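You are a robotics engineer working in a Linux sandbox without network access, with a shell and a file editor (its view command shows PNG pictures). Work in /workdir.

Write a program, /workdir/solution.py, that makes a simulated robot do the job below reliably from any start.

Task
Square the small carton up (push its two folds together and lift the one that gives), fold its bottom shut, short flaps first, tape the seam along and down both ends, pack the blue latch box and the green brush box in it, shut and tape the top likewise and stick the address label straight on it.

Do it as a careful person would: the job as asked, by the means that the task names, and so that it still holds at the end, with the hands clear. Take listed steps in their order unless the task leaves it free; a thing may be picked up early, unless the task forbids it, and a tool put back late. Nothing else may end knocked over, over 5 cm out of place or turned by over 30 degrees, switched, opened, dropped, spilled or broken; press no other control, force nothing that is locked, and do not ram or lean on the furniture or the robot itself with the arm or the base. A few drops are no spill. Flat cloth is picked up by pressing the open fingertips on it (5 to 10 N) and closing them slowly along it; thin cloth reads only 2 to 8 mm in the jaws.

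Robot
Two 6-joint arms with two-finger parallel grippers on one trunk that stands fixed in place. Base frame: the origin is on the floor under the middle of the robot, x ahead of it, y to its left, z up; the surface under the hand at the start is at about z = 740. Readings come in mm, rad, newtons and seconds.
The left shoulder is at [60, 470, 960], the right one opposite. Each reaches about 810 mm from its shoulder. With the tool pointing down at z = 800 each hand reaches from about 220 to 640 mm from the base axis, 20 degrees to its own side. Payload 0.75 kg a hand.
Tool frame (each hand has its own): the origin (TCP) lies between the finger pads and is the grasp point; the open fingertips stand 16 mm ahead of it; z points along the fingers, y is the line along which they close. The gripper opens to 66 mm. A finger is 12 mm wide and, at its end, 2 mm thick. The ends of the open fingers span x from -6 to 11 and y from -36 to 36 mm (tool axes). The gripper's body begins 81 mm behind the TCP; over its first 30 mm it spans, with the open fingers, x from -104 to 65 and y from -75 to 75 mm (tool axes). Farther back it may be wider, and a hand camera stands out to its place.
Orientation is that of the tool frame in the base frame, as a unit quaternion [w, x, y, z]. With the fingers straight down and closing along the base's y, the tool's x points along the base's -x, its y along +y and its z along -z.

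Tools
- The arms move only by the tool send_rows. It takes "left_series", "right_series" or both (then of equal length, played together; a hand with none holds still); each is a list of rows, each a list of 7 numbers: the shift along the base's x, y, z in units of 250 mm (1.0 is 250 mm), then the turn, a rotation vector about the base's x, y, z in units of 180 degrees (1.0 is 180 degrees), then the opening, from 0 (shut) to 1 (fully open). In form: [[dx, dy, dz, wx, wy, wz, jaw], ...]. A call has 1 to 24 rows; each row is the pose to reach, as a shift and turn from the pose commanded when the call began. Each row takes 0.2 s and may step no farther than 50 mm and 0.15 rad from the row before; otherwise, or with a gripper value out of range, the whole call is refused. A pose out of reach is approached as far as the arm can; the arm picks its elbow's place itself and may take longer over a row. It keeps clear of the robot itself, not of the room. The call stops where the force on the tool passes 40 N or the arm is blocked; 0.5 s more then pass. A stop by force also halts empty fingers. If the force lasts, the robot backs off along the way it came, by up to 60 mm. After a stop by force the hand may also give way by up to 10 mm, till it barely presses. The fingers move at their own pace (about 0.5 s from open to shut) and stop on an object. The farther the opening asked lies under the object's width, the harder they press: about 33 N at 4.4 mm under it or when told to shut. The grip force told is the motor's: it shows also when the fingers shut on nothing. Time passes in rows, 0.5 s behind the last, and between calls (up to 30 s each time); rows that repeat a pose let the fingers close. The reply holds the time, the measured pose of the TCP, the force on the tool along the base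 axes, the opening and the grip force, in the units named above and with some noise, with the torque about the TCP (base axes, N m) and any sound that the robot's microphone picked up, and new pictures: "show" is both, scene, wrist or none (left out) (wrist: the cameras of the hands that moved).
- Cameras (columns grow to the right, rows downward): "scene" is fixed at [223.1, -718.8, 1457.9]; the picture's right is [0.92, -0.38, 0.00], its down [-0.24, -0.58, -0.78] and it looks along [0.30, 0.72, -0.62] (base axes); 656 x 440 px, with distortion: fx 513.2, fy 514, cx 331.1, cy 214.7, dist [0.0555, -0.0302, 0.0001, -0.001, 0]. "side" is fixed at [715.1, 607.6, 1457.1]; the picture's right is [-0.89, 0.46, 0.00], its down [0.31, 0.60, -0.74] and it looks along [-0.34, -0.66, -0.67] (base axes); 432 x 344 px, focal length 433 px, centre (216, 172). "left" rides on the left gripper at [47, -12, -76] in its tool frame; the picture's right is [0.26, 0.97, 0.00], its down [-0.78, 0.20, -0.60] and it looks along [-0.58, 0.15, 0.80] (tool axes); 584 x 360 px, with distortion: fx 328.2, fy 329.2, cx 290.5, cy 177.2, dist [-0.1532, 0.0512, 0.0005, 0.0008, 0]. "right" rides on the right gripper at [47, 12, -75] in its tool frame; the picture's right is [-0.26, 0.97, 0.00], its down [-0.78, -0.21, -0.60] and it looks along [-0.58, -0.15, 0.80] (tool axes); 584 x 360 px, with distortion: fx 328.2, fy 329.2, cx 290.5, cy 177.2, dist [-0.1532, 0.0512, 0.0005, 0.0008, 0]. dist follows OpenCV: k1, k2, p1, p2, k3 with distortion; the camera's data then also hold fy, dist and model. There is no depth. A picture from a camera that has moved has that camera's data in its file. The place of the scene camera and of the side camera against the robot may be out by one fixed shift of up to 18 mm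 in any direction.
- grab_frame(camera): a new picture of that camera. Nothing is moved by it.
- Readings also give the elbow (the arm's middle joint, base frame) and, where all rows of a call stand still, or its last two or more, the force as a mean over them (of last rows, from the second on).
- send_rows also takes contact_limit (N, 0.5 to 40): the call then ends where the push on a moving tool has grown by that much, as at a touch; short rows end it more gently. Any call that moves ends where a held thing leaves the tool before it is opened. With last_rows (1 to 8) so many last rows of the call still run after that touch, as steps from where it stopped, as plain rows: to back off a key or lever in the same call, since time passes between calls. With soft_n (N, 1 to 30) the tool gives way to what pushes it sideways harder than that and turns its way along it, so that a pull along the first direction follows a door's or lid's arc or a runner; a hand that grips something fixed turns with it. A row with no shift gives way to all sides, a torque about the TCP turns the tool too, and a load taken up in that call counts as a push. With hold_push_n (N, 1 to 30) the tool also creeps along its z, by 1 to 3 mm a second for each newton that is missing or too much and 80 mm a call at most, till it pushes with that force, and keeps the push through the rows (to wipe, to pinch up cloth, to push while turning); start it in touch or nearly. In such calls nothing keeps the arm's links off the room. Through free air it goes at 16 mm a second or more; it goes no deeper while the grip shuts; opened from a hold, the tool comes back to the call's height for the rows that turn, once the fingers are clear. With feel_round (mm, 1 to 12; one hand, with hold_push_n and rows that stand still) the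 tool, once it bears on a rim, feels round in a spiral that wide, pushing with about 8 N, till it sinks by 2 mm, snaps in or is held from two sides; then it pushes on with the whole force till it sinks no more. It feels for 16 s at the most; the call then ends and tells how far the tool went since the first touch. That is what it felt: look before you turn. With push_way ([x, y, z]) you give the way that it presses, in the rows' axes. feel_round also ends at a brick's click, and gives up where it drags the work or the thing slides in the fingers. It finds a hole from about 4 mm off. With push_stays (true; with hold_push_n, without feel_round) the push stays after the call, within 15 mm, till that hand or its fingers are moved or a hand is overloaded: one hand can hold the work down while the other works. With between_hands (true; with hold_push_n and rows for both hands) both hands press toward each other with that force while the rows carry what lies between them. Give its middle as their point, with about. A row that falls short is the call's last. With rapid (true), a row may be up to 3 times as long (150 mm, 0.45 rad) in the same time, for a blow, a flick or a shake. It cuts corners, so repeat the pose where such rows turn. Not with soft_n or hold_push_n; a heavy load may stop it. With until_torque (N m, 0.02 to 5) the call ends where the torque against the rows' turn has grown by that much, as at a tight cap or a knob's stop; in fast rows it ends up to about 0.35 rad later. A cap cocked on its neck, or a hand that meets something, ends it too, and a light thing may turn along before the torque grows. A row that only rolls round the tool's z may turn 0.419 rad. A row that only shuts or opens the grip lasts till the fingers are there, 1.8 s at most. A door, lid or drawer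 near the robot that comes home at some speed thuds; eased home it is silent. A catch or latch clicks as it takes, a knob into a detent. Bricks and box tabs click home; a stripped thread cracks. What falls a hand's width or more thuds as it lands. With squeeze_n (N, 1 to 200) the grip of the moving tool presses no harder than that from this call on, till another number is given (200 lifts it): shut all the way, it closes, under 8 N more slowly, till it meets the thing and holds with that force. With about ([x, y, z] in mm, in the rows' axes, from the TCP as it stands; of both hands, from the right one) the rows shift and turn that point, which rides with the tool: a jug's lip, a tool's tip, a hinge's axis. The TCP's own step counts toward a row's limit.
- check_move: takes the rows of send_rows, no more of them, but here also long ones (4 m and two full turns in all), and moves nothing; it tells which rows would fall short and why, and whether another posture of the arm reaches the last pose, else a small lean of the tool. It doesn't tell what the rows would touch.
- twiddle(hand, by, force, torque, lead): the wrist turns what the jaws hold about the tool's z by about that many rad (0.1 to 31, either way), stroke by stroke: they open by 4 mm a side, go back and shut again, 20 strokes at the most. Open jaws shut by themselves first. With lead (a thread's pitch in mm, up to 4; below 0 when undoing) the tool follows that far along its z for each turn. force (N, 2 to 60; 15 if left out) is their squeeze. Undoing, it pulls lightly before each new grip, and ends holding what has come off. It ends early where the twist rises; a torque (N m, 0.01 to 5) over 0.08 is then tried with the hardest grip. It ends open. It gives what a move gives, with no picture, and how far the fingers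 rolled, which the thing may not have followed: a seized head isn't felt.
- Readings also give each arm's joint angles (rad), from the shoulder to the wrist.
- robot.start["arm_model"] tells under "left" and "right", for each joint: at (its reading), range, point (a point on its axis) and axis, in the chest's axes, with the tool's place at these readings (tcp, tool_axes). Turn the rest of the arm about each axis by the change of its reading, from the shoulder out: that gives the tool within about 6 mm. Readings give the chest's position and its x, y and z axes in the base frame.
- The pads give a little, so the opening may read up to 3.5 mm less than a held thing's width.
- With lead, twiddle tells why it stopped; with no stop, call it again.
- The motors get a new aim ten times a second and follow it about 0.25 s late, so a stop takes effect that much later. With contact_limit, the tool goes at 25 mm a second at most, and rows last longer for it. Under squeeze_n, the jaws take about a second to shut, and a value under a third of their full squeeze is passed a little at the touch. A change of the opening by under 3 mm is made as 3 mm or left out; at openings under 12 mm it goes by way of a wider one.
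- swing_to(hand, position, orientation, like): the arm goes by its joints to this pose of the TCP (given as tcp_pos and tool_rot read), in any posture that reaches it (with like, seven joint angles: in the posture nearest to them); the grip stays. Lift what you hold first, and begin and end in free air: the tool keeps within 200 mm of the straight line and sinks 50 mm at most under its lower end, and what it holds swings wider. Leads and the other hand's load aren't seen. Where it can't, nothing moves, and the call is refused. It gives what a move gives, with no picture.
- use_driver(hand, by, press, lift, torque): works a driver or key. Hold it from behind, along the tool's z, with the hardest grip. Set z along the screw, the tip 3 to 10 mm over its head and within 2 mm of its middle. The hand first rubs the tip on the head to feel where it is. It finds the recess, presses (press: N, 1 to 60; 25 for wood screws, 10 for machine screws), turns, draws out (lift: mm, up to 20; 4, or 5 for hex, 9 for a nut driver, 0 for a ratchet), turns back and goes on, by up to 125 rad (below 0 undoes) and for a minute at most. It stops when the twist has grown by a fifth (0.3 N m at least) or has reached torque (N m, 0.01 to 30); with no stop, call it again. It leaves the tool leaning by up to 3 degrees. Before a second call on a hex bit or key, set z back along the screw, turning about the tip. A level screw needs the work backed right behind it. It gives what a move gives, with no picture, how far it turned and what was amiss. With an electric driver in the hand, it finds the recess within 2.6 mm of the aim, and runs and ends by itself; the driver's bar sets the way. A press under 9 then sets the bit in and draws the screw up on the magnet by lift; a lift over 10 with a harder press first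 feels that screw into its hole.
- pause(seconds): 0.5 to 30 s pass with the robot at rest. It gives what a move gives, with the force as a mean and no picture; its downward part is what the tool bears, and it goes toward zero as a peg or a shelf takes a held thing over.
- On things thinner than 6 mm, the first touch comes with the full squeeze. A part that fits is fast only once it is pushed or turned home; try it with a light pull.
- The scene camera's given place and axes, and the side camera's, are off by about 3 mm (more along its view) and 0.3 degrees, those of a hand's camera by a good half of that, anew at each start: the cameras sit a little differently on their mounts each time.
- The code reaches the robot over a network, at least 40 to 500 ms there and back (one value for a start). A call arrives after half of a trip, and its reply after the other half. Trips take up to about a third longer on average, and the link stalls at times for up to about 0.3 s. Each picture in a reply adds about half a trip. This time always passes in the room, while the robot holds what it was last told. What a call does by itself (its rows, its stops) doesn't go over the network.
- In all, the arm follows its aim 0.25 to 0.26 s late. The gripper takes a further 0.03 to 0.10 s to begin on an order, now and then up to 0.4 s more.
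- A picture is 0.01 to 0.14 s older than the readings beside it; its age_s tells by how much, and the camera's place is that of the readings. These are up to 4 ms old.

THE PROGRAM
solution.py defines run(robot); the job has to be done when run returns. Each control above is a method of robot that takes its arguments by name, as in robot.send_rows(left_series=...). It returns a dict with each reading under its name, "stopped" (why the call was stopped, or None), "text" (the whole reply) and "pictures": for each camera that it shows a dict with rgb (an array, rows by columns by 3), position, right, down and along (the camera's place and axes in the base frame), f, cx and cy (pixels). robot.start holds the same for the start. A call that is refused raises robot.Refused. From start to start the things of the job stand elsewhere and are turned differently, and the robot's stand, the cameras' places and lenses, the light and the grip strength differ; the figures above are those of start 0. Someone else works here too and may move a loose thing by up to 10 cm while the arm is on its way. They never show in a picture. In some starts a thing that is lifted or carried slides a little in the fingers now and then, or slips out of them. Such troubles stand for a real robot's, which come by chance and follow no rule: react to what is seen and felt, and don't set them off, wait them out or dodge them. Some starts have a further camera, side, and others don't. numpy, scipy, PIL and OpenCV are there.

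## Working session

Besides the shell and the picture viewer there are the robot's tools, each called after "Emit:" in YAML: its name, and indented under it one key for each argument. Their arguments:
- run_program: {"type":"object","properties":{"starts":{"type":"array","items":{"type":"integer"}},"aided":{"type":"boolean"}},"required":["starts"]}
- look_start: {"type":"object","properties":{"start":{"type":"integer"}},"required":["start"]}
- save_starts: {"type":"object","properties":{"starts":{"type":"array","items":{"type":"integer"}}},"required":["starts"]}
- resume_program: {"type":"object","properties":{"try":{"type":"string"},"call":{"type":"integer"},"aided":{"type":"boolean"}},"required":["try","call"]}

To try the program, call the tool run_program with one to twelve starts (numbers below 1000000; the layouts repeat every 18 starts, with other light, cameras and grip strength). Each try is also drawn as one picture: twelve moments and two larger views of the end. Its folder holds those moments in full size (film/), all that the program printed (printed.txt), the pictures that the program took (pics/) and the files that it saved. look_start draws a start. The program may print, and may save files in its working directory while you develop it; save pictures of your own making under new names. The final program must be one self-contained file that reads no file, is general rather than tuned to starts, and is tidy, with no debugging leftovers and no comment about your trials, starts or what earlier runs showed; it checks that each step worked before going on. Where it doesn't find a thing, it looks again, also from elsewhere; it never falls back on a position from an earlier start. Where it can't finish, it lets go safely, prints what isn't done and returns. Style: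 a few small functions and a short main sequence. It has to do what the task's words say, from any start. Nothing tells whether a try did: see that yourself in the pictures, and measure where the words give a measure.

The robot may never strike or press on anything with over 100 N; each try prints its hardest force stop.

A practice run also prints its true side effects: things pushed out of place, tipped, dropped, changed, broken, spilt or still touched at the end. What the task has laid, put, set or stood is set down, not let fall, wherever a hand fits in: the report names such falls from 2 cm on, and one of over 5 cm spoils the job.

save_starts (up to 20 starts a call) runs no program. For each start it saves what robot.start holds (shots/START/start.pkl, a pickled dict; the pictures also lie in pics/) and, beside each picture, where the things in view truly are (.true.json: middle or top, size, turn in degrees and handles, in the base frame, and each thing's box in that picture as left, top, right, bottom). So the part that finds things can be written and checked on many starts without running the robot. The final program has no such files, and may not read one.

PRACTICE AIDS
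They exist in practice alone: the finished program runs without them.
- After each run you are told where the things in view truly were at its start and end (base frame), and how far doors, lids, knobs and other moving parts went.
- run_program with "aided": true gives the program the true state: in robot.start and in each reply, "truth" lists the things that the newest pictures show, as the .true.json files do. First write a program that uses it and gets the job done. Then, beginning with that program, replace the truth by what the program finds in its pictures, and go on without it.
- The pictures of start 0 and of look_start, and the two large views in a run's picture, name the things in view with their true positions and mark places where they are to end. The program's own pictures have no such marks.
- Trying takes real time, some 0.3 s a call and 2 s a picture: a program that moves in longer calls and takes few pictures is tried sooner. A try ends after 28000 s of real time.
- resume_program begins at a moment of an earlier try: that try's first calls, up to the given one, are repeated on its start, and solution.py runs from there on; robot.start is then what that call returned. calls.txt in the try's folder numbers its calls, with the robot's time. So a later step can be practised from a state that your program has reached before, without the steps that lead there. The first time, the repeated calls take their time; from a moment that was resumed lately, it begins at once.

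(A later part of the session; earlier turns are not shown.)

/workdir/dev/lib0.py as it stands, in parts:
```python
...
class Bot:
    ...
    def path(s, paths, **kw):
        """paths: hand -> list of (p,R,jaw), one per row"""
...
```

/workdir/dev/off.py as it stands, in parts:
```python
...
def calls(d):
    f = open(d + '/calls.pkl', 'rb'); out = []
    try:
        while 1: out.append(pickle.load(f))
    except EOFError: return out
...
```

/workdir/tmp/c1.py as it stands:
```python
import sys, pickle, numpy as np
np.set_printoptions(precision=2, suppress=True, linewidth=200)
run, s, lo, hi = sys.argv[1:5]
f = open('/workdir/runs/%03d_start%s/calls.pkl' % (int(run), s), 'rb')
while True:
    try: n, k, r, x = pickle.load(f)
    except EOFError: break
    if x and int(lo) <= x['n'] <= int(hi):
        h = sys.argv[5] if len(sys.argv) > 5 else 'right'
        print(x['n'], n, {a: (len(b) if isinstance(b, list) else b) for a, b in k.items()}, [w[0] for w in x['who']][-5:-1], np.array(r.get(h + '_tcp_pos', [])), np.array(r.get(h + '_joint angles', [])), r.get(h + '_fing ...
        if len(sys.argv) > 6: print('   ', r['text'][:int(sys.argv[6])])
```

View /workdir/tmp/a.png

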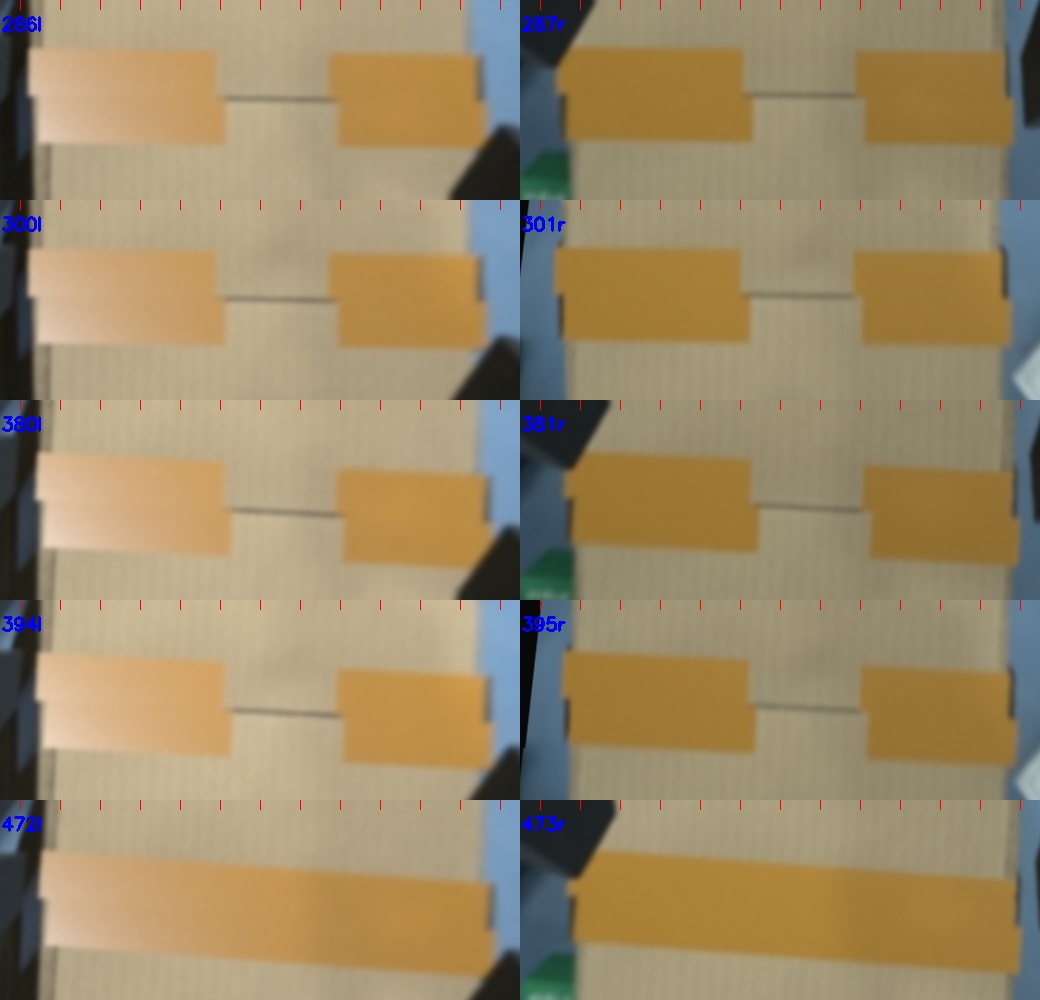

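```bash
cd /workdir; python3 tmp/c1.py 60 97 256 266 right | cut -c1-170 | grep right_series; python3 tmp/c1.py 60 97 442 450 right | cut -c1-170 | grep right_series; python3 - <<'E'
import sys; sys.path.insert(0,'/workdir/dev'); from off import *
C=calls('/workdir/runs/060_start97')
for n,k,r,x in C:
    if x and x['n'] in (264,356,449):
        a=np.array(k['right_series']); print(x['n'],len(a),r['time_s']); print(np.c_[a[:,:3]*250,a[:,3:6]*180].round(1).T); print(r['left_tcp_pos'],r['left_contact_force'],r['right_contact_force'],r['left_elbow'],r['right_elbow']); print(r['text'][-200:] if x['n']==264 else '')
E
grep -B1 -A1 "snap" runs/0[56]*/log.txt | grep -A1 "heard: .*snap.*rip" | cut -c1-120 | head -40
```

```text
256 send_rows {'right_series': 6} ['g', 'move', 'play', 'send'] [ 455.1 -227.5 1117.7] [ 0.39  0.04  0.    1.45  0.41  1.2  -0.58] 21.8 32.6 None
257 send_rows {'right_series': 11} ['g', 'move', 'play', 'send'] [ 425.  -203.2 1114.5] [ 0.46 -0.    0.    1.52  0.42  1.17 -0.5 ] 21.8 33.2 None
264 send_rows {'right_series': 14} ['g', 'move', 'play', 'send'] [ 342.7 -143.  1124.1] [ 0.84 -0.13  0.    1.63  0.04  1.04 -0.1 ] 21.8 32.8 None
265 send_rows {'right_series': 22} ['g', 'move', 'play', 'send'] [ 196.9  -29.  1107.1] [ 1.61  0.15  0.    1.48 -0.92  1.38  0.59] 21.8 32.7 None
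266 send_rows {'right_series': 18} ['g', 'move', 'play', 'send'] [ 134.3   15.8 1066.7] [ 1.8   0.45  0.    1.31 -1.14  1.6   0.61] 21.8 32.9 None
442 send_rows {'right_series': 11} ['g', 'move', 'play', 'send'] [ 436.4 -195.2 1115.6] [ 0.46  0.04  0.    1.47  0.46  1.17 -0.56] 21.8 32.5 None
449 send_rows {'right_series': 14} ['g', 'move', 'play', 'send'] [ 352.8 -137.8 1125. ] [ 0.81 -0.11  0.    1.62  0.1   1.01 -0.21] 21.8 32.6 None
450 send_rows {'right_series': 22} ['g', 'move', 'play', 'send'] [ 203.3  -33.2 1107.2] [ 1.6   0.1   0.    1.55 -0.93  1.3   0.58] 21.8 32.9 None
264 14 702.5
[[-11.3 -18.6 -26.  -33.3 -40.6 -47.9 -55.2 -62.5 -69.7 -77.  -84.2 -84.2 -84.2 -81.1]
 [  4.3   9.7  15.1  20.5  25.9  31.4  36.8  42.2  47.7  53.1  58.6  58.6  58.6  60.9]
 [  5.6   6.2   6.7   7.3   8.    8.6   9.2   9.9  10.6  11.3  12.1  12.1  12.1   7.5]
 [ -0.2  -0.7  -1.1  -1.6  -2.1  -2.5  -3.   -3.4  -3.9  -4.4  -4.8  -4.8  -4.8  -5.4]
 [ -1.3  -2.   -2.7  -3.4  -4.1  -4.8  -5.5  -6.2  -6.9  -7.6  -8.3  -8.3  -8.3  -7.9]
 [ -0.1  -0.2  -0.2  -0.3  -0.4  -0.4  -0.5  -0.6  -0.6  -0.7  -0.8  -0.8  -0.8  -0.7]]
[357.4, -73.5, 933.7] [-1.3, 2.7, 18.3] [1.1, 0.5, 0.5] [202.0, 286.0, 1158.8] [73.1, -456.1, 1264.9]

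right joints allow a turn about the tool's z of: [3.142, -2.793]
chest position: [-0.3, 0.0, 960.1]
chest axes: [[1.0, 0.0, 0.0003], [0.0, 1.0, -0.0001], [-0.0003, 0.0001, 1.0]]
heard: rip, snap, rip
356 14 943.9
[[-11.3 -18.6 -25.9 -33.2 -40.5 -47.8 -55.  -62.2 -69.4 -76.6 -83.8 -83.8 -83.8 -80.6]
 [  4.3   9.6  15.   20.3  25.7  31.   36.4  41.8  47.2  52.5  58.   58.   58.   60.3]
 [  5.6   6.2   6.7   7.2   7.8   8.4   9.    9.7  10.3  11.   11.8  11.8  11.8   7.1]
 [ -0.2  -0.7  -1.1  -1.6  -2.1  -2.6  -3.   -3.5  -4.   -4.4  -4.9  -4.9  -4.9  -5.4]
 [ -1.3  -2.   -2.7  -3.4  -4.1  -4.8  -5.6  -6.3  -7.   -7.7  -8.4  -8.4  -8.4  -7.9]
 [ -0.1  -0.2  -0.2  -0.3  -0.3  -0.4  -0.5  -0.5  -0.6  -0.7  -0.7  -0.7  -0.7  -0.7]]
[363.2, -75.5, 933.3] [3.0, -2.9, 19.8] [1.2, -0.2, -0.2] [205.1, 285.0, 1155.1] [74.9, -454.1, 1264.9]

449 14 1186.7
[[-11.6 -19.2 -26.7 -34.3 -41.8 -49.3 -56.8 -64.3 -71.7 -79.2 -86.6 -86.6 -86.6 -83.3]
 [  4.    9.   14.   19.1  24.1  29.1  34.2  39.2  44.3  49.4  54.4  54.4  54.4  56.7]
 [  6.    6.4   7.    7.5   8.    8.6   9.2   9.8  10.5  11.1  11.8  11.8  11.8   7. ]
 [ -0.2  -0.6  -1.   -1.5  -1.9  -2.3  -2.8  -3.2  -3.7  -4.1  -4.5  -4.5  -4.5  -5. ]
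 [ -1.3  -2.1  -2.8  -3.5  -4.2  -5.   -5.7  -6.4  -7.1  -7.9  -8.6  -8.6  -8.6  -8.1]
 [ -0.1  -0.2  -0.2  -0.3  -0.3  -0.4  -0.4  -0.5  -0.5  -0.6  -0.7  -0.7  -0.7  -0.6]]
[365.9, -70.8, 933.4] [1.6, -2.2, 19.6] [0.4, -0.4, 0.9] [202.0, 290.1, 1162.2] [76.7, -452.0, 1265.0]

runs/051_start0/log.txt:  #469 heard: rip, snap, rip
runs/051_start0/log.txt-#469 1190s m roll:1397 R(530 -251 952) e(-1 0 1) F(2 -4 -5) g23 w88 b[90 ? 90 90] t[97 95 91 90]
runs/051_start0/log.txt:  #471 heard: snap, rip, rip
runs/051_start0/log.txt-#471 1195s m roll:1397 R(529 -251 995) e(-2 0 -2) F(2 -4 -6) g23 w88 b[90 ? 90 90] t[97 95 91 90
--
runs/051_start17/log.txt:  #241 heard: snap, rip
runs/051_start17/log.txt-#241 642s m roll:1397 R(171 101 1019) e(4 -2 -4) F(-2 -3 -7) g23 w87 b[96 94 90 90] t[0 0 -1 ?]
--
runs/054_start37/log.txt:  #565 heard: rip, snap, rip, rip
runs/054_start37/log.txt-#565 1449s m roll:1467 R(535 -243 995) e(-1 0 -3) F(2 -4 -6) g24 w87 b[90 90 90 90] t[96 95 90 
--
runs/054_start39/log.txt:  #276 heard: rip, snap, rip, snap
runs/054_start39/log.txt-#276 711s m roll:1467 R(240 42 1054) e(-2 1 3) F(-4 10 2) g22 w88 b[95 92 90 90] t[0 0 -1 ?] c(
--
runs/054_start40/log.txt:  #302 heard: snap, rip, snap
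runs/054_start40/log.txt-#302 761s m roll:1467 R(276 28 1065) e(-5 2 5) F(-3 10 3) g22 w88 b[95 94 90 90] t[0 ? -1 1] c(
--
runs/054_start40/log.txt:  #610 heard: snap, rip
runs/054_start40/log.txt-#610 1506s m roll:1467 R(409 -106 1029) e(-3 -2 -9) F(-3 -3 -6) g22 w88 b[90 ? 90 90] t[94 94 9
runs/054_start40/log.txt:  #611 heard: snap, rip, rip, rip
runs/054_start40/log.txt-#611 1511s m roll:1467 R(288 24 1011) e(-3 1 -5) F(0 3 0) g22 w88 b[90 ? 90 90] t[94 94 90 90] 
--
runs/054_start42/log.txt:  #517 heard: snap, rip, rip
runs/054_start42/log.txt-#517 1268s m roll:1467 R(513 -241 996) e(-1 -1 -2) F(2 -4 -7) g23 w88 b[90 90 90 90] t[96 94 90
--
runs/054_start42/log.txt:  #542 heard: snap, rip, snap, rip
runs/054_start42/log.txt-#542 1326s m roll:1467 R(190 96 939) e(-1 -2 -4) F(-2 -2 -5) g23 w88 b[? 90 90 90] t[96 94 90 9
--
runs/054_start43/log.txt:  #413 heard: snap, rip
runs/054_start43/log.txt-#413 1146s m roll:1467 R(437 -197 1108) e(-3 1 1) F(4 0 6) g22 w88 b[96 92 90 90] t[? 0 1 1] c(
--
runs/056_start73/log.txt:  #499 heard: snap, rip, rip
runs/056_start73/log.txt-#499 1389s m roll:1559 R(544 -237 993) e(-1 1 -5) F(6 -3 -4) g23 w88 b[90 90 90 90] t[94 95 90 
--
runs/056_start73/log.txt:  #521 heard: rip, snap, rip
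runs/056_start73/log.txt-#521 1450s m roll:1559 R(206 92 920) e(0 -1 -4) F(-2 -8 -5) g23 w88 b[90 90 ? 90] t[94 95 90 90
--
runs/056_start74/log.txt:  #506 heard: rip, snap, rip
runs/056_start74/log.txt-#506 1346s m roll:1559 R(495 -235 947) e(0 -3 -3) F(6 -3 -4) g23 w88 b[90 ? 90 90] t[94 94 90 9
runs/056_start74/log.txt:  #508 heard: snap, rip, rip
```

```bash
cd /workdir && wc -l src/*.py && cat src/e_job.py
```

```text
  439 src/a_motion.py
  283 src/b_sight.py
  199 src/c_look.py
  348 src/d_plan.py
  672 src/e_job.py
   23 src/f_run.py
 1964 total
# ---------------------------------------------------------------- the boxes

def take_box(b, kind):
    """Lifts a box with the left hand; gives it headed as it is held, and the hand's lean."""
    def hover(box):
        grips.append(plan_grip(b, box))
        return hover_pose(*grips[-1])

    grips = []
    if b.tries:
        locate(b, ['left'], b.found[kind.name])
    check(b.found[CARTON].kind is LYING or b.things[CARTON].distance(b.found[kind.name].centre) > 0, f'the {kind.name} is out of reach')
    box = approach(b, 'left', b.found[kind.name], hover)
    planned, lean = grips[-1]
    box = box.to((*box.centre[:2], nearest(box.heading, planned.heading)))
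    b.move({'left': box_pose(box, lean, 35)}, 20)
    b.trim('left')
    b.move({'left': box_pose(box, lean)}, 12)
    check(2 * box.half[2] - 6 < b.grip('left', 0) < 2 * box.half[1] + 3, f'the {kind.name} is not in the fingers')
    note(b, box)
    b.take_up('left', kind.name)
    b.shift({'left': 60 * Z}, 15)
    return box, lean


def set_box(b, lean, height, spot, cant=0.):
    """Lowers the box from a height onto a spot, lets go of it and comes up again."""
    def over(up):
        return {'left': box_pose(spot, lean, up, cant)}

    arm = b.left
    b.travel(over(height))
    b.move(over(0.6 * height))
    b.trim('left')
    b.move(over(12), 15)
    b.move(over(-1), 4)
    check(arm.gap > 2 * spot.half[2] - 6 and arm.miss[2] < 20, f'the {spot.kind.name} has not got to its place')
    b.release('left', (arm.gap + 7) / SPAN)
    b.move(over(25), 8)
    b.move(over(height), 20)
    note(b, spot)


def park(b, box, lean):
    set_box(b, lean, 70, plan_parking(b, box, lean))


def make_room(b):
    """Chooses where to work, and moves the boxes out of the way."""
    b.work, b.packing = plan_work(b)
    traffic = traffic_of(b)
    for kind in sorted(SEATS, key=lambda kind: -b.found[kind.name].centre[1]):
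        if min(parking_margins(b, *plan_grip(b, b.found[kind.name]), traffic)) < 12:
            park(b, *take_box(b, kind))
    b.home('left')


def packed(b, kind):
    """Looks into the carton; gives the box if it lies there."""
    carton, colour = b.found[CARTON], kind.colours.split('/')[0]
    inside = kind._replace(colours=colour + ' table white/tan orange', shape=lambda: kind.shape() + 2 * BOARD * Z)
    spot = seat(carton, kind)[0]
    views = look(b, ['left'], spot.centre, 330)
    box, seen = recognise(views, made(inside, spot.place))
    if seen and agreement(views, colour + '/tan', solids_of(box))[0] > 0.6 and carton.distance(box.points()) < 0:
        return box
    return None


def centre_box(b, box, kind):
    """Slides a packed box along the floor to the middle, out of the way of the short flaps."""
    def over(along, up):
        return {'left': box_pose(spot.block((along, aside, 0), spot.half), LEAN, up, cant)}

    spot, cant = seat(b.found[CARTON], kind)
    off, aside = np.clip(spot.local(box.centre)[:2], (-20, -4), (20, 4))
    jaw = (2 * spot.half[1] + 12) / SPAN
    b.travel(over(off / 2, 185), {'left': jaw})
    b.move(over(off / 2, 110))
    b.trim('left')
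    b.move(over(off / 2, 2), 12)
    b.grip('left', 0)
    b.move(over(-off / 2, 2), 3)
    b.grip('left', jaw)
    b.move(over(-off / 2, 185), 15)


def pack(b, kind):
    carton = b.found[CARTON]
    b.home('right')
    if not (b.tries and packed(b, kind)):
        box, lean = take_box(b, kind)
        if lean != LEAN:
            park(b, box, lean)
            box, lean = take_box(b, kind)
        set_box(b, lean, 185, *seat(carton, kind))
    for _ in range(3):
        box = packed(b, kind)
        check(box, f'the {kind.name} does not lie in the carton')
        if np.abs(carton.local(box.points())[:, 0]).max() < 54:
            break
        centre_box(b, box, kind)
    b.things.pop(kind.name, None)


# ---------------------------------------------------------------- squaring the carton up

def drag(b):
    """Slides and turns the flat carton under the right fingertips to where both hands can work on it."""
    def pressing(there, up=9):
        return tip(there.at(75, 0, up), tilt(bearing(carton.centre - SHOULDER['right']) + there.heading - carton.heading, 0))

    for enough in (12, 10, 8, 6, 3, 0):
        carton = locate(b, ['right'], b.found[CARTON])
        margin = min(squaring_margins(b, carton))
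        if carton.angles[0] > RISEN or margin > enough:
            return carton
        goal, reachable = plan_squaring(b, carton)
        if margin > reachable - 16 + enough:
            return carton
        way = [pressing(there) for there in plan_sliding(b, carton, goal)]
        b.travel({'right': pressing(carton, 50)})
        b.move({'right': way[0]}, 8, push={'right': -9 * Z})
        for leg in zip(way, way[1:]):
            lag = 9 * flat(bearing(leg[1][0] - leg[0][0]))
            b.move({'right': [moved(pose, lag) for pose in leg]}, 8)
        b.shift({'right': 40 * Z}, 10, push={'right': 0 * Z})
        note(b, goal)
    raise Failed('the carton does not slide to where the hands can square it up')


def keep_level(b, level, finger=FOLD_FINGER, within=0.7):
    for _ in range(3):
        off = level - b.right.where(finger)[2]
        if abs(off) > within:
            b.shift({'right': 0.9 * off * Z}, 5)


def raise_fold(b, carton, higher):
    """Pushes the two folds together and lifts the one that gives, until the walls stand. False if it does not give."""
    def both(angle, out=0., up=0., left=0.):
        return {'left': stop_pose(carton, out, left), 'right': fold_pose(carton, angle, out, up)}

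    def pushing(force, down=4):
        return {'left': force * carton.along - down * Z, 'right': -force * carton.along}

    start = carton.angles[0] if carton.angles[0] > RISEN else 2
    b.travel(both(start, 14, 70, 80), {'left': 0, 'right': 1})
    b.move(both(start, 12, 8, 15))
    b.trim(*HANDS)
    if start == 2:
        b.move(both(0, 12, -BOARD), 5, push={'left': -4 * Z, 'right': -8 * Z})
        level = b.right.where(FOLD_FINGER)[2] + 8.7 + higher
        b.move(both(2, 6, level - TABLE - 8.7), 5, push=pushing(0))
        keep_level(b, level)
        b.shift({h: 6 * SIDE[h] * carton.along for h in HANDS}, 4, push=pushing(8))
        keep_level(b, level)
        b.shift({h: 0 * Z for h in HANDS}, push=pushing(20))
        keep_level(b, level)
        b.move(both(13), 4)
    else:
        b.move(both(start, 12, -8), 8)
        b.move(both(start, 0, -8), 4, push=pushing(4))
    for angle in range(30, 91, 15):
        if angle > start + 5:
            b.move(both(angle, 0, -4), 8, push=pushing(6))
        if angle == 45 and np.linalg.norm(b.right.where(FOLD_FINGER) - b.left.where()) > 362:
            b.move(both(2, 2, 0), 8, push=pushing(4))
            b.move(both(2, 20, 30, 30), push=pushing(0, 0))
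            return False
    return True


def bend_walls(b, carton):
    """Pushes the walls past square and holds them down there, so that they spring back to square."""
    b.move({'right': fold_pose(carton, 90, 0, -4, 10)}, 8, push={'right': -14 * Z - 2 * carton.along})
    b.shift({'left': 40 * Z - 30 * carton.along}, push={'left': 0 * Z})
    note(b, bent(carton, 90))
    b.home('left')
    b.move({'right': [fold_pose(carton, angle, lean=8) for angle in (100, 110, 120)]}, 8, push={'right': -10 * Z})
    b.move({'right': bend_pose(carton, 122, -33)}, 4, push={'right': -12 * Z})
    low = bend_pose(carton, 135, -40)
    b.move({'right': low}, 5, push={'right': -8 * Z})
    keep_level(b, (low[0] + low[1] @ TOP_FINGER)[2], TOP_FINGER, 2)
    b.wait(6)
    b.move({'right': [bend_pose(carton, *p) for p in ((120, -25), (105, 0), (90, 20, 20))]}, 6, push={'right': 0 * Z})
    b.shift({'right': 45 * Z})


def square_up(b):
    for higher in (0, 2, -2, 4, -3.5, 1, 0):
        carton = drag(b)
        if raise_fold(b, carton, higher):
            bend_walls(b, carton)
            check(abs(locate(b, HANDS, bent(carton, 90)).angles[0] - 90) < 12, 'the carton does not stay square')
            return
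        b.home('left')
    raise Failed('neither fold of the carton gives')


def carton_of(b):
    """The carton; after a failure it is looked for anew."""
    return locate(b, HANDS, b.found[CARTON]) if b.tries else b.found[CARTON]


def stand_up(b):
    """Takes the lying carton by a bottom flap and stands it on its top flaps."""
    carton = carton_of(b)
    if carton.kind is LYING:
        b.home('left')
        b.travel({'right': pinch_pose(carton, 100, 12)}, {'right': 1})
        b.trim('right')
        b.move({'right': [pinch_pose(carton, 8, 12), pinch_pose(carton)]}, 15)
        check(1 < b.grip('right', 0) < 6, 'the flap is not in the fingers')
        b.take_up('right', CARTON)
        lifted = moved(pinch_pose(carton), 50 * Z)
        high = vec(max(380, lifted[0][0] - 40), -160, 1035)
        b.move({'right': [lifted] + [(high, rot(-carton.along, pitch) @ lifted[1]) for pitch in (45, 90)]
                + [hang_pose(b.work, up) for up in (110, 20)]}, 15)
        b.trim('right')
        b.move({'right': hang_pose(b.work, -1)}, 6)
        b.release('right', 0.6)
        note(b, bent(b.work, 90, 0, 0, 0, 0))
        b.shift({'right': 120 * Z})
    locate(b, HANDS, b.found[CARTON])


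# ---------------------------------------------------------------- the flaps

def splay(b, place):
    """Pinches both long flaps, carries the carton to a place by them and bends them outward, out of the way."""
    def both(carton, *way):
        return {h: [splay_pose(carton, h, *p) for p in way] for h in HANDS}

    carton = carton_of(b)
    bend = -carton.angles[[1, 3]].mean()
    b.travel({h: splay_pose(carton, h, bend, 52) for h in HANDS}, {h: 0.9 for h in HANDS})
    b.trim(*HANDS)
    b.move(both(carton, (bend, 0)), 15)
    b.move(both(carton, *3 * [(bend, 0)]), jaws={h: 0 for h in HANDS})
    check(all(1 < arm.gap < 6 for arm in b.arm.values()), 'the long flaps are not in the fingers')
    b.move(both(carton, (0, 0), (0, 8)), 12)
    b.move(both(place, (0, 8), (0, 0)), 12)
    note(b, made(carton.kind, place.place, [90, -40, 0, -40, 0]))
    b.move(both(place, *((bend, 0) for bend in (15, 30, 45, 60, SPLAY))), 12)
    b.wait(1)
    b.move(both(place, (60, 0), (42, 0)), 12)
    b.move(both(place, (42, 0), (42, 0)), jaws={h: 0.5 for h in HANDS})
    b.move(both(place, (42, 50), (15, 90)))
    carton = locate(b, HANDS, b.found[CARTON])
    check(max(carton.angles[[1, 3]]) < -22, 'the long flaps do not stay out')


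def crease(b, carton, hand, skew=0.):
    """Pushes a short flap in and squeezes it against its wall, so that it stays in; the other hand keeps the carton square."""
    def push(speed, *points):
        b.move({hand: [crease_pose(carton, hand, *p) for p in points]}, speed, push={hand: -3.5 * Z})
        return b.arm[hand].miss[2] < 11

    b.move({hand: crease_pose(carton, hand, -22, 55)}, 20)
    push(10, (0, 55), (25, 48), (42, 28))
    for more in (1, 4, -3, 7):
        if b.left.jaw == 0:
            b.move({'left': hold_pose(carton, 0, -more * np.sign(skew))}, 3)
        if push(8, (46, 0), (44, -18)):
            break
        push(10, (42, 28))
    else:
        raise Failed('a short flap does not go in')
    check(push(10, (42, -26), (36, -37)) and b.grip(hand, 17 / SPAN) < 26, 'a short flap does not fold down')
    b.wait(2)
    b.move({hand: crease_pose(carton, hand, 59, -18)}, 6, {hand: 1}, {hand: 0 * Z})


def fold_short_flaps(b, carton, place):
    """Slides the carton to a place by one short flap, if that still stands, and folds first the other and then that one."""
    skew = carton.angles[0] - 90
    b.travel({'left': hold_pose(carton, 60, skew)}, {'left': 1})
    if carton.angles[4] < 25:
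        b.trim('left')
        b.move({'left': hold_pose(carton, 0, skew)}, 20)
        check(1 < b.grip('left', 0) < 6, 'the short flap is not in the fingers')
        b.move({'left': hold_pose(place, 0, skew)}, 8)
        carton = note(b, carton.to(place.place))
    b.travel({'right': crease_pose(carton, 'right', -22, 95)}, {'right': 1})
    crease(b, carton, 'right', skew)
    b.grip('left', 1)
    b.move({'left': [hold_pose(carton, 50), crease_pose(carton, 'left', -22, 95)]})
    crease(b, carton, 'left')
    b.move({h: [crease_pose(carton, h, *p) for p in ((52, 10), (25, 95))] for h in HANDS}, 15)


def fold_long_flaps(b):
    def both(*way):
        return {h: [push_pose(carton, h, *p) for p in way] for h in HANDS}

    carton = locate(b, HANDS, bent(b.found[CARTON], 90, -40, 92, -40, 92))
    check(min(carton.angles[[2, 4]]) > 70, 'a short flap has sprung up')
    b.travel({h: moved(push_pose(carton, h, -65, 70), 90 * Z + 30 * SIDE[h] * carton.across) for h in HANDS}, {h: 0 for h in HANDS})
    b.trim(*HANDS)
    b.move(both((-68, 95), (-62, 60)), 20)
    b.move(both(*((bend, 55) for bend in range(-45, 46, 15))), 12)
    b.move(both(*((bend, 50) for bend in (60, 75, 90, 100))), 10)
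    b.wait(1)
    b.move(both((60, 50), (35, 55), (10, 120)), 15)
    carton = locate(b, HANDS, bent(carton, 90, 52, 92, 52, 92))
    check(min(carton.angles[[1, 3]]) > 25, 'the long flaps do not fold in')


def shut(b):
    """Folds the short flaps in, then the long ones."""
    carton = carton_of(b)
    if min(carton.angles[[2, 4]]) < 70:
        fold_short_flaps(b, carton, b.work if carton.kind is INVERTED else upright(b.work))
    fold_long_flaps(b)


# ---------------------------------------------------------------- the tape

def free_side(b, poses):
    """The way round in which the right hand has more room at the fallen gun."""
    side, margin = best((1, -1), lambda side: (b.room('right', pose, SPAN, [GUN.name]) for pose in poses(side)), 50)
    check(margin > -5, 'the tape gun has fallen out of reach')
    return side


def topple_gun(b, gun):
    """Pinches the roll of the gun that stands on edge, and tips it over toward the side that it should lie on."""
    def pinching(side, angle=0., up=0.):
        return swung((reel.mean(axis=0) + (40 + up) * Z, frame(-Z, side * face)), foot, rot(np.cross(face, Z), angle))

    reel = solids_of(gun)[0]
    face, foot = unit(reel[1] - reel[0]), vec(*reel[::2, :2].mean(axis=0), TABLE)
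    side = free_side(b, lambda side: [pinching(side), pinching(side, 36)])
    b.travel({'right': pinching(side, 0, 70)}, {'right': 1})
    b.trim('right')
    b.move({'right': pinching(side)}, 10)
    check(b.grip('right', 0) > 40, 'the roll of tape is not in the fingers')
    b.move({'right': [pinching(side, angle) for angle in (12, 24, 36)]}, 8)
    b.grip('right', 1)
    b.move({'right': pinching(side, 36, 90)}, 10)


def turn_gun_over(b, gun):
    """Lifts the overturned gun by the end of its handle until it hangs, and lays it down the other way, at its place."""
    arm, home = b.right, b.fallen[GUN.name]
    side = free_side(b, lambda side: [handle_pose(gun, side), handle_pose(home, -side)])
    b.travel({'right': handle_pose(gun, side, 0, 70)}, {'right': 1})
    b.trim('right')
    b.move({'right': handle_pose(gun, side)}, 10)
    check(15 < b.grip('right', 0) < 27, 'the tape gun is not in the fingers')
    b.take_up('right', GUN.name)
    arm.load, arm.origin = grid((-50, 50), (-50, 50), [285]), handle_pose(home, -side)
    b.move({'right': [handle_pose(gun, side, *p) for p in ((25, 10), (45, 30), (50, 70))] + [dangle_pose(gun, side)]}, 10)
    b.travel({'right': dangle_pose(home, -side)})
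    b.move({'right': [handle_pose(home, -side, *p) for p in ((55, 60), (58, 0), (40, 0), (20, 0), (0, 0))]}, 8)
    b.release('right', 1)
    b.move({'right': handle_pose(home, -side, 0, 100)}, 15)
    note(b, home)


def right_gun(b):
    """Finds the fallen gun and gets it to lie as it should."""
    for _ in range(4):
        gun = find_gun(b)
        if gun.kind is GUN:
            return free_side(b, lambda _: [rest_pose(gun)])
        (turn_gun_over if gun.kind is OVERTURNED else topple_gun)(b, gun)
    raise Failed('the tape gun does not lie on its side again')


def take_gun(b):
    """Lifts the gun in an easy grip, so that it swings down until its handle bears on the hand, and then grips hard."""
    if GUN.name in b.fallen:
        right_gun(b)
    arm, gun = b.right, approach(b, 'right', b.found[GUN.name], lambda gun: rest_pose(gun, 140, 90))
    b.move({'right': rest_pose(gun, 55)}, 25)
    b.trim('right')
    b.move({'right': rest_pose(gun)}, 10)
    b.grip('right', 0, squeeze_n=14)
    check(17 < b.grip('right', 0) < 27, 'the tape gun is not in the fingers')
    b.take_up('right', GUN.name)
    b.found[GUN.name] = b.fallen.pop(GUN.name, gun)
    arm.origin = rest_pose(b.found[GUN.name])
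    hold_gun(b, GRIP)
    b.move({'right': rest_pose(gun, 180)}, 8)
    b.grip('right', 0, squeeze_n=200)


def hold_gun(b, grip):
    arm, b.grasp = b.right, grip
    arm.load, arm.mass, arm.point = ((points - grip[0]) @ grip[1] for points in (GUN_HULL, GUN_MASS, 0))
    arm.weight = GUN_WEIGHT


def gauge_gun(b, carton):
    """Holds the gun up at the carton's end, and has the left camera see along the seam how it sits in the hand."""
    def grip(x):
        return GRIP[0] + (x[0], 0, x[1]), rot(Y, x[2]) @ GRIP[1]

    def shape(x):
        return p + (solids - grip(x)[0]) @ grip(x)[1] @ R.T

    b.travel({'right': tape_pose(carton, -165, 45, 100)})
    solids, (p, R), target = held_gun(), b.right.pose, carton.at(-185, 0, TOP + 130)
    for aside in (-9, -14, -4):
        views = look(b, ['left'], target, 320, 68, aside + side_toward('left', target, -carton.along), 0)
        x = fit(views, HELD_GUN, shape, np.zeros(3), vec(6, 4, 2.5)) if views else None
        if views and np.greater(agreement(views, HELD_GUN, shape(x)), (0.5, 200)).all():
            return hold_gun(b, grip(x))
    raise Failed('the tape gun does not sit in the hand as it should')


def put_back(b, hand):
    """Sets what a hand holds down where it belongs."""
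    arm = b.arm[hand]
    name, origin = arm.holds, arm.origin
    b.shift({hand: 40 * Z}, 5, push={hand: 0 * Z})
    b.travel({hand: moved(origin, 175 * Z)})
    b.move({hand: moved(origin, 20 * Z)}, 8)
    arm.weight = 0
    b.move({hand: origin}, 5)
    b.release(hand, 1)
    note(b, b.found[name])
    b.move({hand: moved(origin, -90 * origin[1][:, 2])}, 20)


def tidy_gun(b):
    """If the gun has slipped out of the hand, takes it back to its place."""
    if GUN.name in b.fallen:
        take_gun(b)
        put_back(b, 'right')
        b.home('right')


def roll(b, carton, way, along=0., down=0., speed=4):
    """Takes the gun's roller through (along, up, pitch), pushing as hard as told or as the grip bears.
    Gives how far along and up it has got."""
    arm = b.right
    while abs(along) > 4 and abs(prying(way[-1][2], along, down, b.grasp)) > 46 * arm.squeeze:
        along *= 0.97
    poses = [tape_pose(carton, *p, flex(prying(p[2], along, down, b.grasp), arm.squeeze), b.grasp) for p in way]
    b.move({'right': poses}, speed, push={'right': along * carton.along - down * Z})
    p, R = arm.pose
    axle = R @ b.grasp[1][2]
    return carton.local(p + rot(axle, flex(arm.torque @ axle, arm.squeeze)) @ R @ arm.point)[::2] - (0, TOP)


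def hold_down(b, pose, jaw):
    b.move({'left': moved(pose, 15 * Z)}, 10)
    b.move({'left': pose}, 5, {'left': jaw}, {'left': -16 * Z})
    check(abs(b.left.miss[2]) < 7, 'the long flaps do not lie flat')


def start_tape(b, carton, skew):
    """Rolls the tape up the right-hand wall, until it is heard to unwind twice, and draws it onto the seam.
    The gun points at the wall as far as there is room, so that it can push hard."""
    wall, b.heard = end_of(carton, 'right', skew), ''
    pitch, _ = best((140, 130, 120, 110), lambda pitch: wall_margins(b, wall, pitch, b.grasp), 10)
    for force, down in ((6, 54), (7.5, 58), (9, 58)):
        roll(b, wall, [(-150, -down, pitch)], speed=15)
        b.trim('right')
        roll(b, wall, [(-124, -down, pitch)], force)
        b.wait(1)
        roll(b, wall, [(-124, -5, pitch)], force)
        if b.heard.count('rip') > 1:
            break
        roll(b, wall, [(-150, -8, pitch)])
    check(b.heard.count('rip') > 1, 'the tape does not stick')
    roll(b, wall, [(-124, -5, 110)], 3, speed=8)
    roll(b, carton, [(-122, 10, 105), (-114, 18, 100), (-103, 17, 98)], 2)
    roll(b, carton, [(-94, 12, 98)], 1, 8)
    roll(b, carton, [(-50, 12, 100)], 2, 8, 5)


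def draw_tape(b, carton):
    """Draws the tape along the seam and feels its way over the edge; gives how far along and up that edge is."""
    roll(b, carton, [(30, 12, 92)], 0, 8, 10)
    roll(b, carton, [(75, 12, 50)], 0, 7, 10)
    _, top = roll(b, carton, [(100, 12, 31)], 0, 5, 6)
    along, level = 108, 12
    while along < 160:
        drop = top - roll(b, carton, [(along, level, 31)], 0, 5)[1]
        if drop > 23:
            return along, top
        along, level = (along + 2, level - 5) if drop > 6 else (along + 5, level)
    raise Failed('the roller does not get over the edge')


def cut_tape(b, carton, along, top):
    """Rolls the tape down the left-hand wall, and tips the gun until its blade bears and the tape is heard to part."""
    b.heard = ''
    along, _ = roll(b, carton, [(along - 3, top - 24, 31)], -6)
    along, _ = roll(b, carton, [(along, top - 52, 31)], -6, 0, 5)
    for down in (43, 34, 49):
        roll(b, carton, [(along, top - down, 35)], -5, 0, 5)
        for pitch in (47, 54, 61, 68):
            roll(b, carton, [(along, top - down, pitch)], -4, 0, 6)
            if b.heard.endswith('snap'):
                roll(b, carton, [(along + 10, top - down - 4, pitch), (along + 35, top - down, pitch)], speed=5)
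                return
    raise Failed('the tape is not cut')


def tape_shows(b, hand, carton):
    """Whether a hand's camera sees tape, redder or glossier than card, from the seam's middle to well down that hand's end."""
    def tone(along, down, across):
        points = [carton.at(SIDE[hand] * along, across + a, TOP - down - d) for a, d in grid(range(-8, 9, 4), (-1, 0, 1))]
        pixels = view.project(np.array(points))
        return np.median(sample(tones, pixels, 1)) if sample(np.uint8(view.free), pixels).all() else np.nan

    target = carton.at(SIDE[hand] * LONG / 2, 0, 15)
    side = side_toward(hand, target, -SIDE[hand] * carton.along)
    spots = [(along, 0) for along in range(103, 0, -20)] + [(LONG / 2 + BOARD, down) for down in (15, 28)]
    for view in look(b, [hand], target, 260, 48, 0.75 * side):
        tones = cv2.blur(np.log(view.rgb) @ (1.25, -1, 0), (3, 3))
        if any(tone(*spot, 0) < (tone(*spot, -45) + tone(*spot, 45)) / 2 + 0.042 for spot in spots):
            return False
    return True


def is_taped(b):
    carton = locate(b, HANDS, b.found[CARTON])
    return min(carton.angles[[1, 3]]) > 68 and all(tape_shows(b, hand, carton) for hand in HANDS)


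def tape(b):
    """Tapes the seam along and down both ends, while the left hand holds the flaps down."""
    if b.tries and is_taped(b):
        return
    carton = b.found[CARTON]
    skew = np.clip(carton.angles[0] - 90, -2.5, 2.5)
    b.home('left')
    take_gun(b)
    gauge_gun(b, carton)
    b.travel({'left': roof_pose(carton, 85)}, {'left': 1})
    b.trim('left')
    hold_down(b, roof_pose(carton), 0.5)
    carton = note(b, bent(carton, 90, 90, 90, 90, 90))
    start_tape(b, carton, skew)
    b.shift({'left': 25 * Z}, 10, push={'left': 0 * Z})
    b.shift({'left': 30 * Z + 50 * carton.along + 40 * carton.across}, 25)
    b.travel({'left': side_pose(carton, 50, 30)}, {'left': 0})
    hold_down(b, side_pose(carton), 0)
    cut_tape(b, end_of(carton, 'left', skew), *draw_tape(b, carton))
    b.shift({'left': 25 * Z}, 10, push={'left': 0 * Z})
    b.shift({'left': 60 * Z + 130 * carton.across + 30 * carton.along}, 30, {'left': 1})
    b.home('left')
    put_back(b, 'right')
    check(is_taped(b), 'the tape does not run along the seam and down both ends')


# ---------------------------------------------------------------- turning the carton over

def turn_over(b):
    """Clamps the carton between two opposite edges, turns it onto its bottom and carries it to where it is packed."""
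    def both(*way):
        return {h: [clamp_pose(carton, h, *p) for p in way] for h in HANDS}

    def pressing(force, yaw=0):
        return {h: -SIDE[h] * force * flat(carton.heading - diagonal + yaw) for h in HANDS}

    carton, diagonal = carton_of(b), bearing((LONG / 2 + BOARD, WIDE / 2 + BOARD))
    if carton.kind is INVERTED:
        b.travel({h: clamp_pose(carton, h, 940, 0, 45, 60) for h in HANDS}, {h: 1 for h in HANDS})
        b.move(both((844, 0, 30, 45)), 20)
        b.trim(*HANDS)
        b.move(both((844, 0, 30, 2)), 6, push=pressing(14))
        b.move(both((870, 0, 30, 2)), 8)
        b.move(both((955, 0, 10), (955, 90, 0)), 11)
        b.move(both((955, 180, -10), (835, 180, -35, 2, -10)), 11, push=pressing(14, -10))
        b.move(both((812, 180, -35, 2, -10)), 5)
        b.move(both((814, 180, -35, 12, -10)), 6, push=pressing(0))
        b.move(both((816, 180, -35, 50, -10), (960, 180, -55, 60, -10)))
        carton = made(UPRIGHT, carton.place - (0, 0, 2 * diagonal + 10), [90, 0, 0, 0, 0])
    carton = locate(b, HANDS, carton)
    b.home('left')
    b.travel({'right': carry_pose(carton, 70)}, {'right': 0.8})
    b.move({'right': carry_pose(carton)}, 15)
    check(1 < b.grip('right', 0) < 6, 'the flap is not in the fingers')
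    way = [carry_pose(carton.to(place), 12) for place in np.linspace(carton.place, b.packing.place, 4)]
    b.move({'right': way + [carry_pose(b.packing)]}, 15)
    b.grip('right', 0.6)
    b.shift({'right': 70 * Z})
    locate(b, HANDS, carton.to(b.packing.place))


# ---------------------------------------------------------------- the label

def peel_label(b):
    """Pinches the label's free end and peels it off the feeder; gives the hand that has it."""
    hand, pitch = plan_label(b, b.found[LABEL.name])
    b.home(*HANDS)
    label = approach(b, hand, b.found[LABEL.name], lambda label: peel_pose(label, pitch, -45, 60), 0.7)
    b.move({hand: peel_pose(label, pitch, -30, 0)}, 15)
    b.trim(hand)
    b.move({hand: peel_pose(label, pitch, 0, -3)}, 10)
    b.move({hand: peel_pose(label, pitch, 0, 7)}, 3, {hand: 0.15})
    b.grip(hand, 0)
    b.take_up(hand, LABEL.name)
    b.move({hand: peel_pose(label, pitch, 10, 40)}, 5)
    b.move({hand: peel_pose(label, pitch, 20, 130)}, 8)
    return hand


def stick_label(b):
    """Lays the label lengthwise on a top flap, free end first, and dabs it down with the other hand."""
    def dab(along):
        b.move({other: dab_pose(carton, hand, along, 18)}, 15)
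        b.move({other: dab_pose(carton, hand, along)}, 4, push={other: -6 * Z})

    def lift():
        b.shift({other: 22 * Z}, 8, push={other: 0 * Z})

    carton, hand = carton_of(b), peel_label(b)
    other = OTHER[hand]
    b.travel({hand: lay_pose(carton, hand, 40, 120)})
    b.move({hand: lay_pose(carton, hand, 25, 65)}, 12)
    b.trim(hand)
    b.move({hand: [lay_pose(carton, hand, *p) for p in ((25, 50), (32, 35), (37, 20), (39, 7))]}, 5)
    b.travel({other: dab_pose(carton, hand, -35, 70)}, {other: 0})
    b.trim(other)
    for along in (-40, -15):
        dab(along)
        lift()
    dab(0)
    b.move({hand: lay_pose(carton, hand, 39, 9)}, 5)
    b.release(hand, 0.15)
    b.move({hand: [lay_pose(carton, hand, 50, 9), lay_pose(carton, hand, 75, 12)]}, 4)
    b.move({hand: lay_pose(carton, hand, 150, 60)}, 20)
    b.home(hand)
    for along in (25, 48):
        lift()
        dab(along)
    b.shift({other: 60 * Z}, 15, push={other: 0 * Z})
    label = locate(b, [other], made(STUCK, (*carton.at(0, 35 * SIDE[hand])[:2], carton.heading)))
    b.home(other)
    check(abs(label.heading - carton.heading) < 8, 'the label is stuck on askew')


# ---------------------------------------------------------------- the job

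def let_go(b):
    """Stops pushing, sets down what the hands hold and takes them clear."""
    b.shift({h: 0 * Z for h in HANDS}, push={h: 0 * Z for h in HANDS})
    for hand, arm in b.arm.items():
        if not arm.holds:
            b.release(hand, min(1, (arm.gap + 12) / SPAN))
            b.move({hand: moved(arm.goal, 50 * Z - 40 * arm.goal[1][:, 2])}, 15, push={hand: 0 * Z})
            b.home(hand)
    for hand, arm in b.arm.items():
        if arm.holds:
            put_back(b, hand)
            b.home(hand)


JOB = (('find the things', survey),
       ('make room', make_room),
       ('square the carton up', square_up),
       ('stand it on its head', stand_up),
       ('open the bottom out', lambda b: splay(b, b.work)),
       ('fold the bottom shut', shut),
       ('tape the bottom', tape),
       ('put the tape gun back', tidy_gun),
       ('turn the carton over', turn_over),
       ('open the top out', lambda b: splay(b, b.packing)),
       ('pack the blue box', lambda b: pack(b, BLUE)),
       ('pack the green box', lambda b: pack(b, GREEN)),
       ('fold the top shut', shut),
       ('tape the top', tape),
       ('stick the label on', stick_label),
       ('put the tape gun back', tidy_gun))
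```

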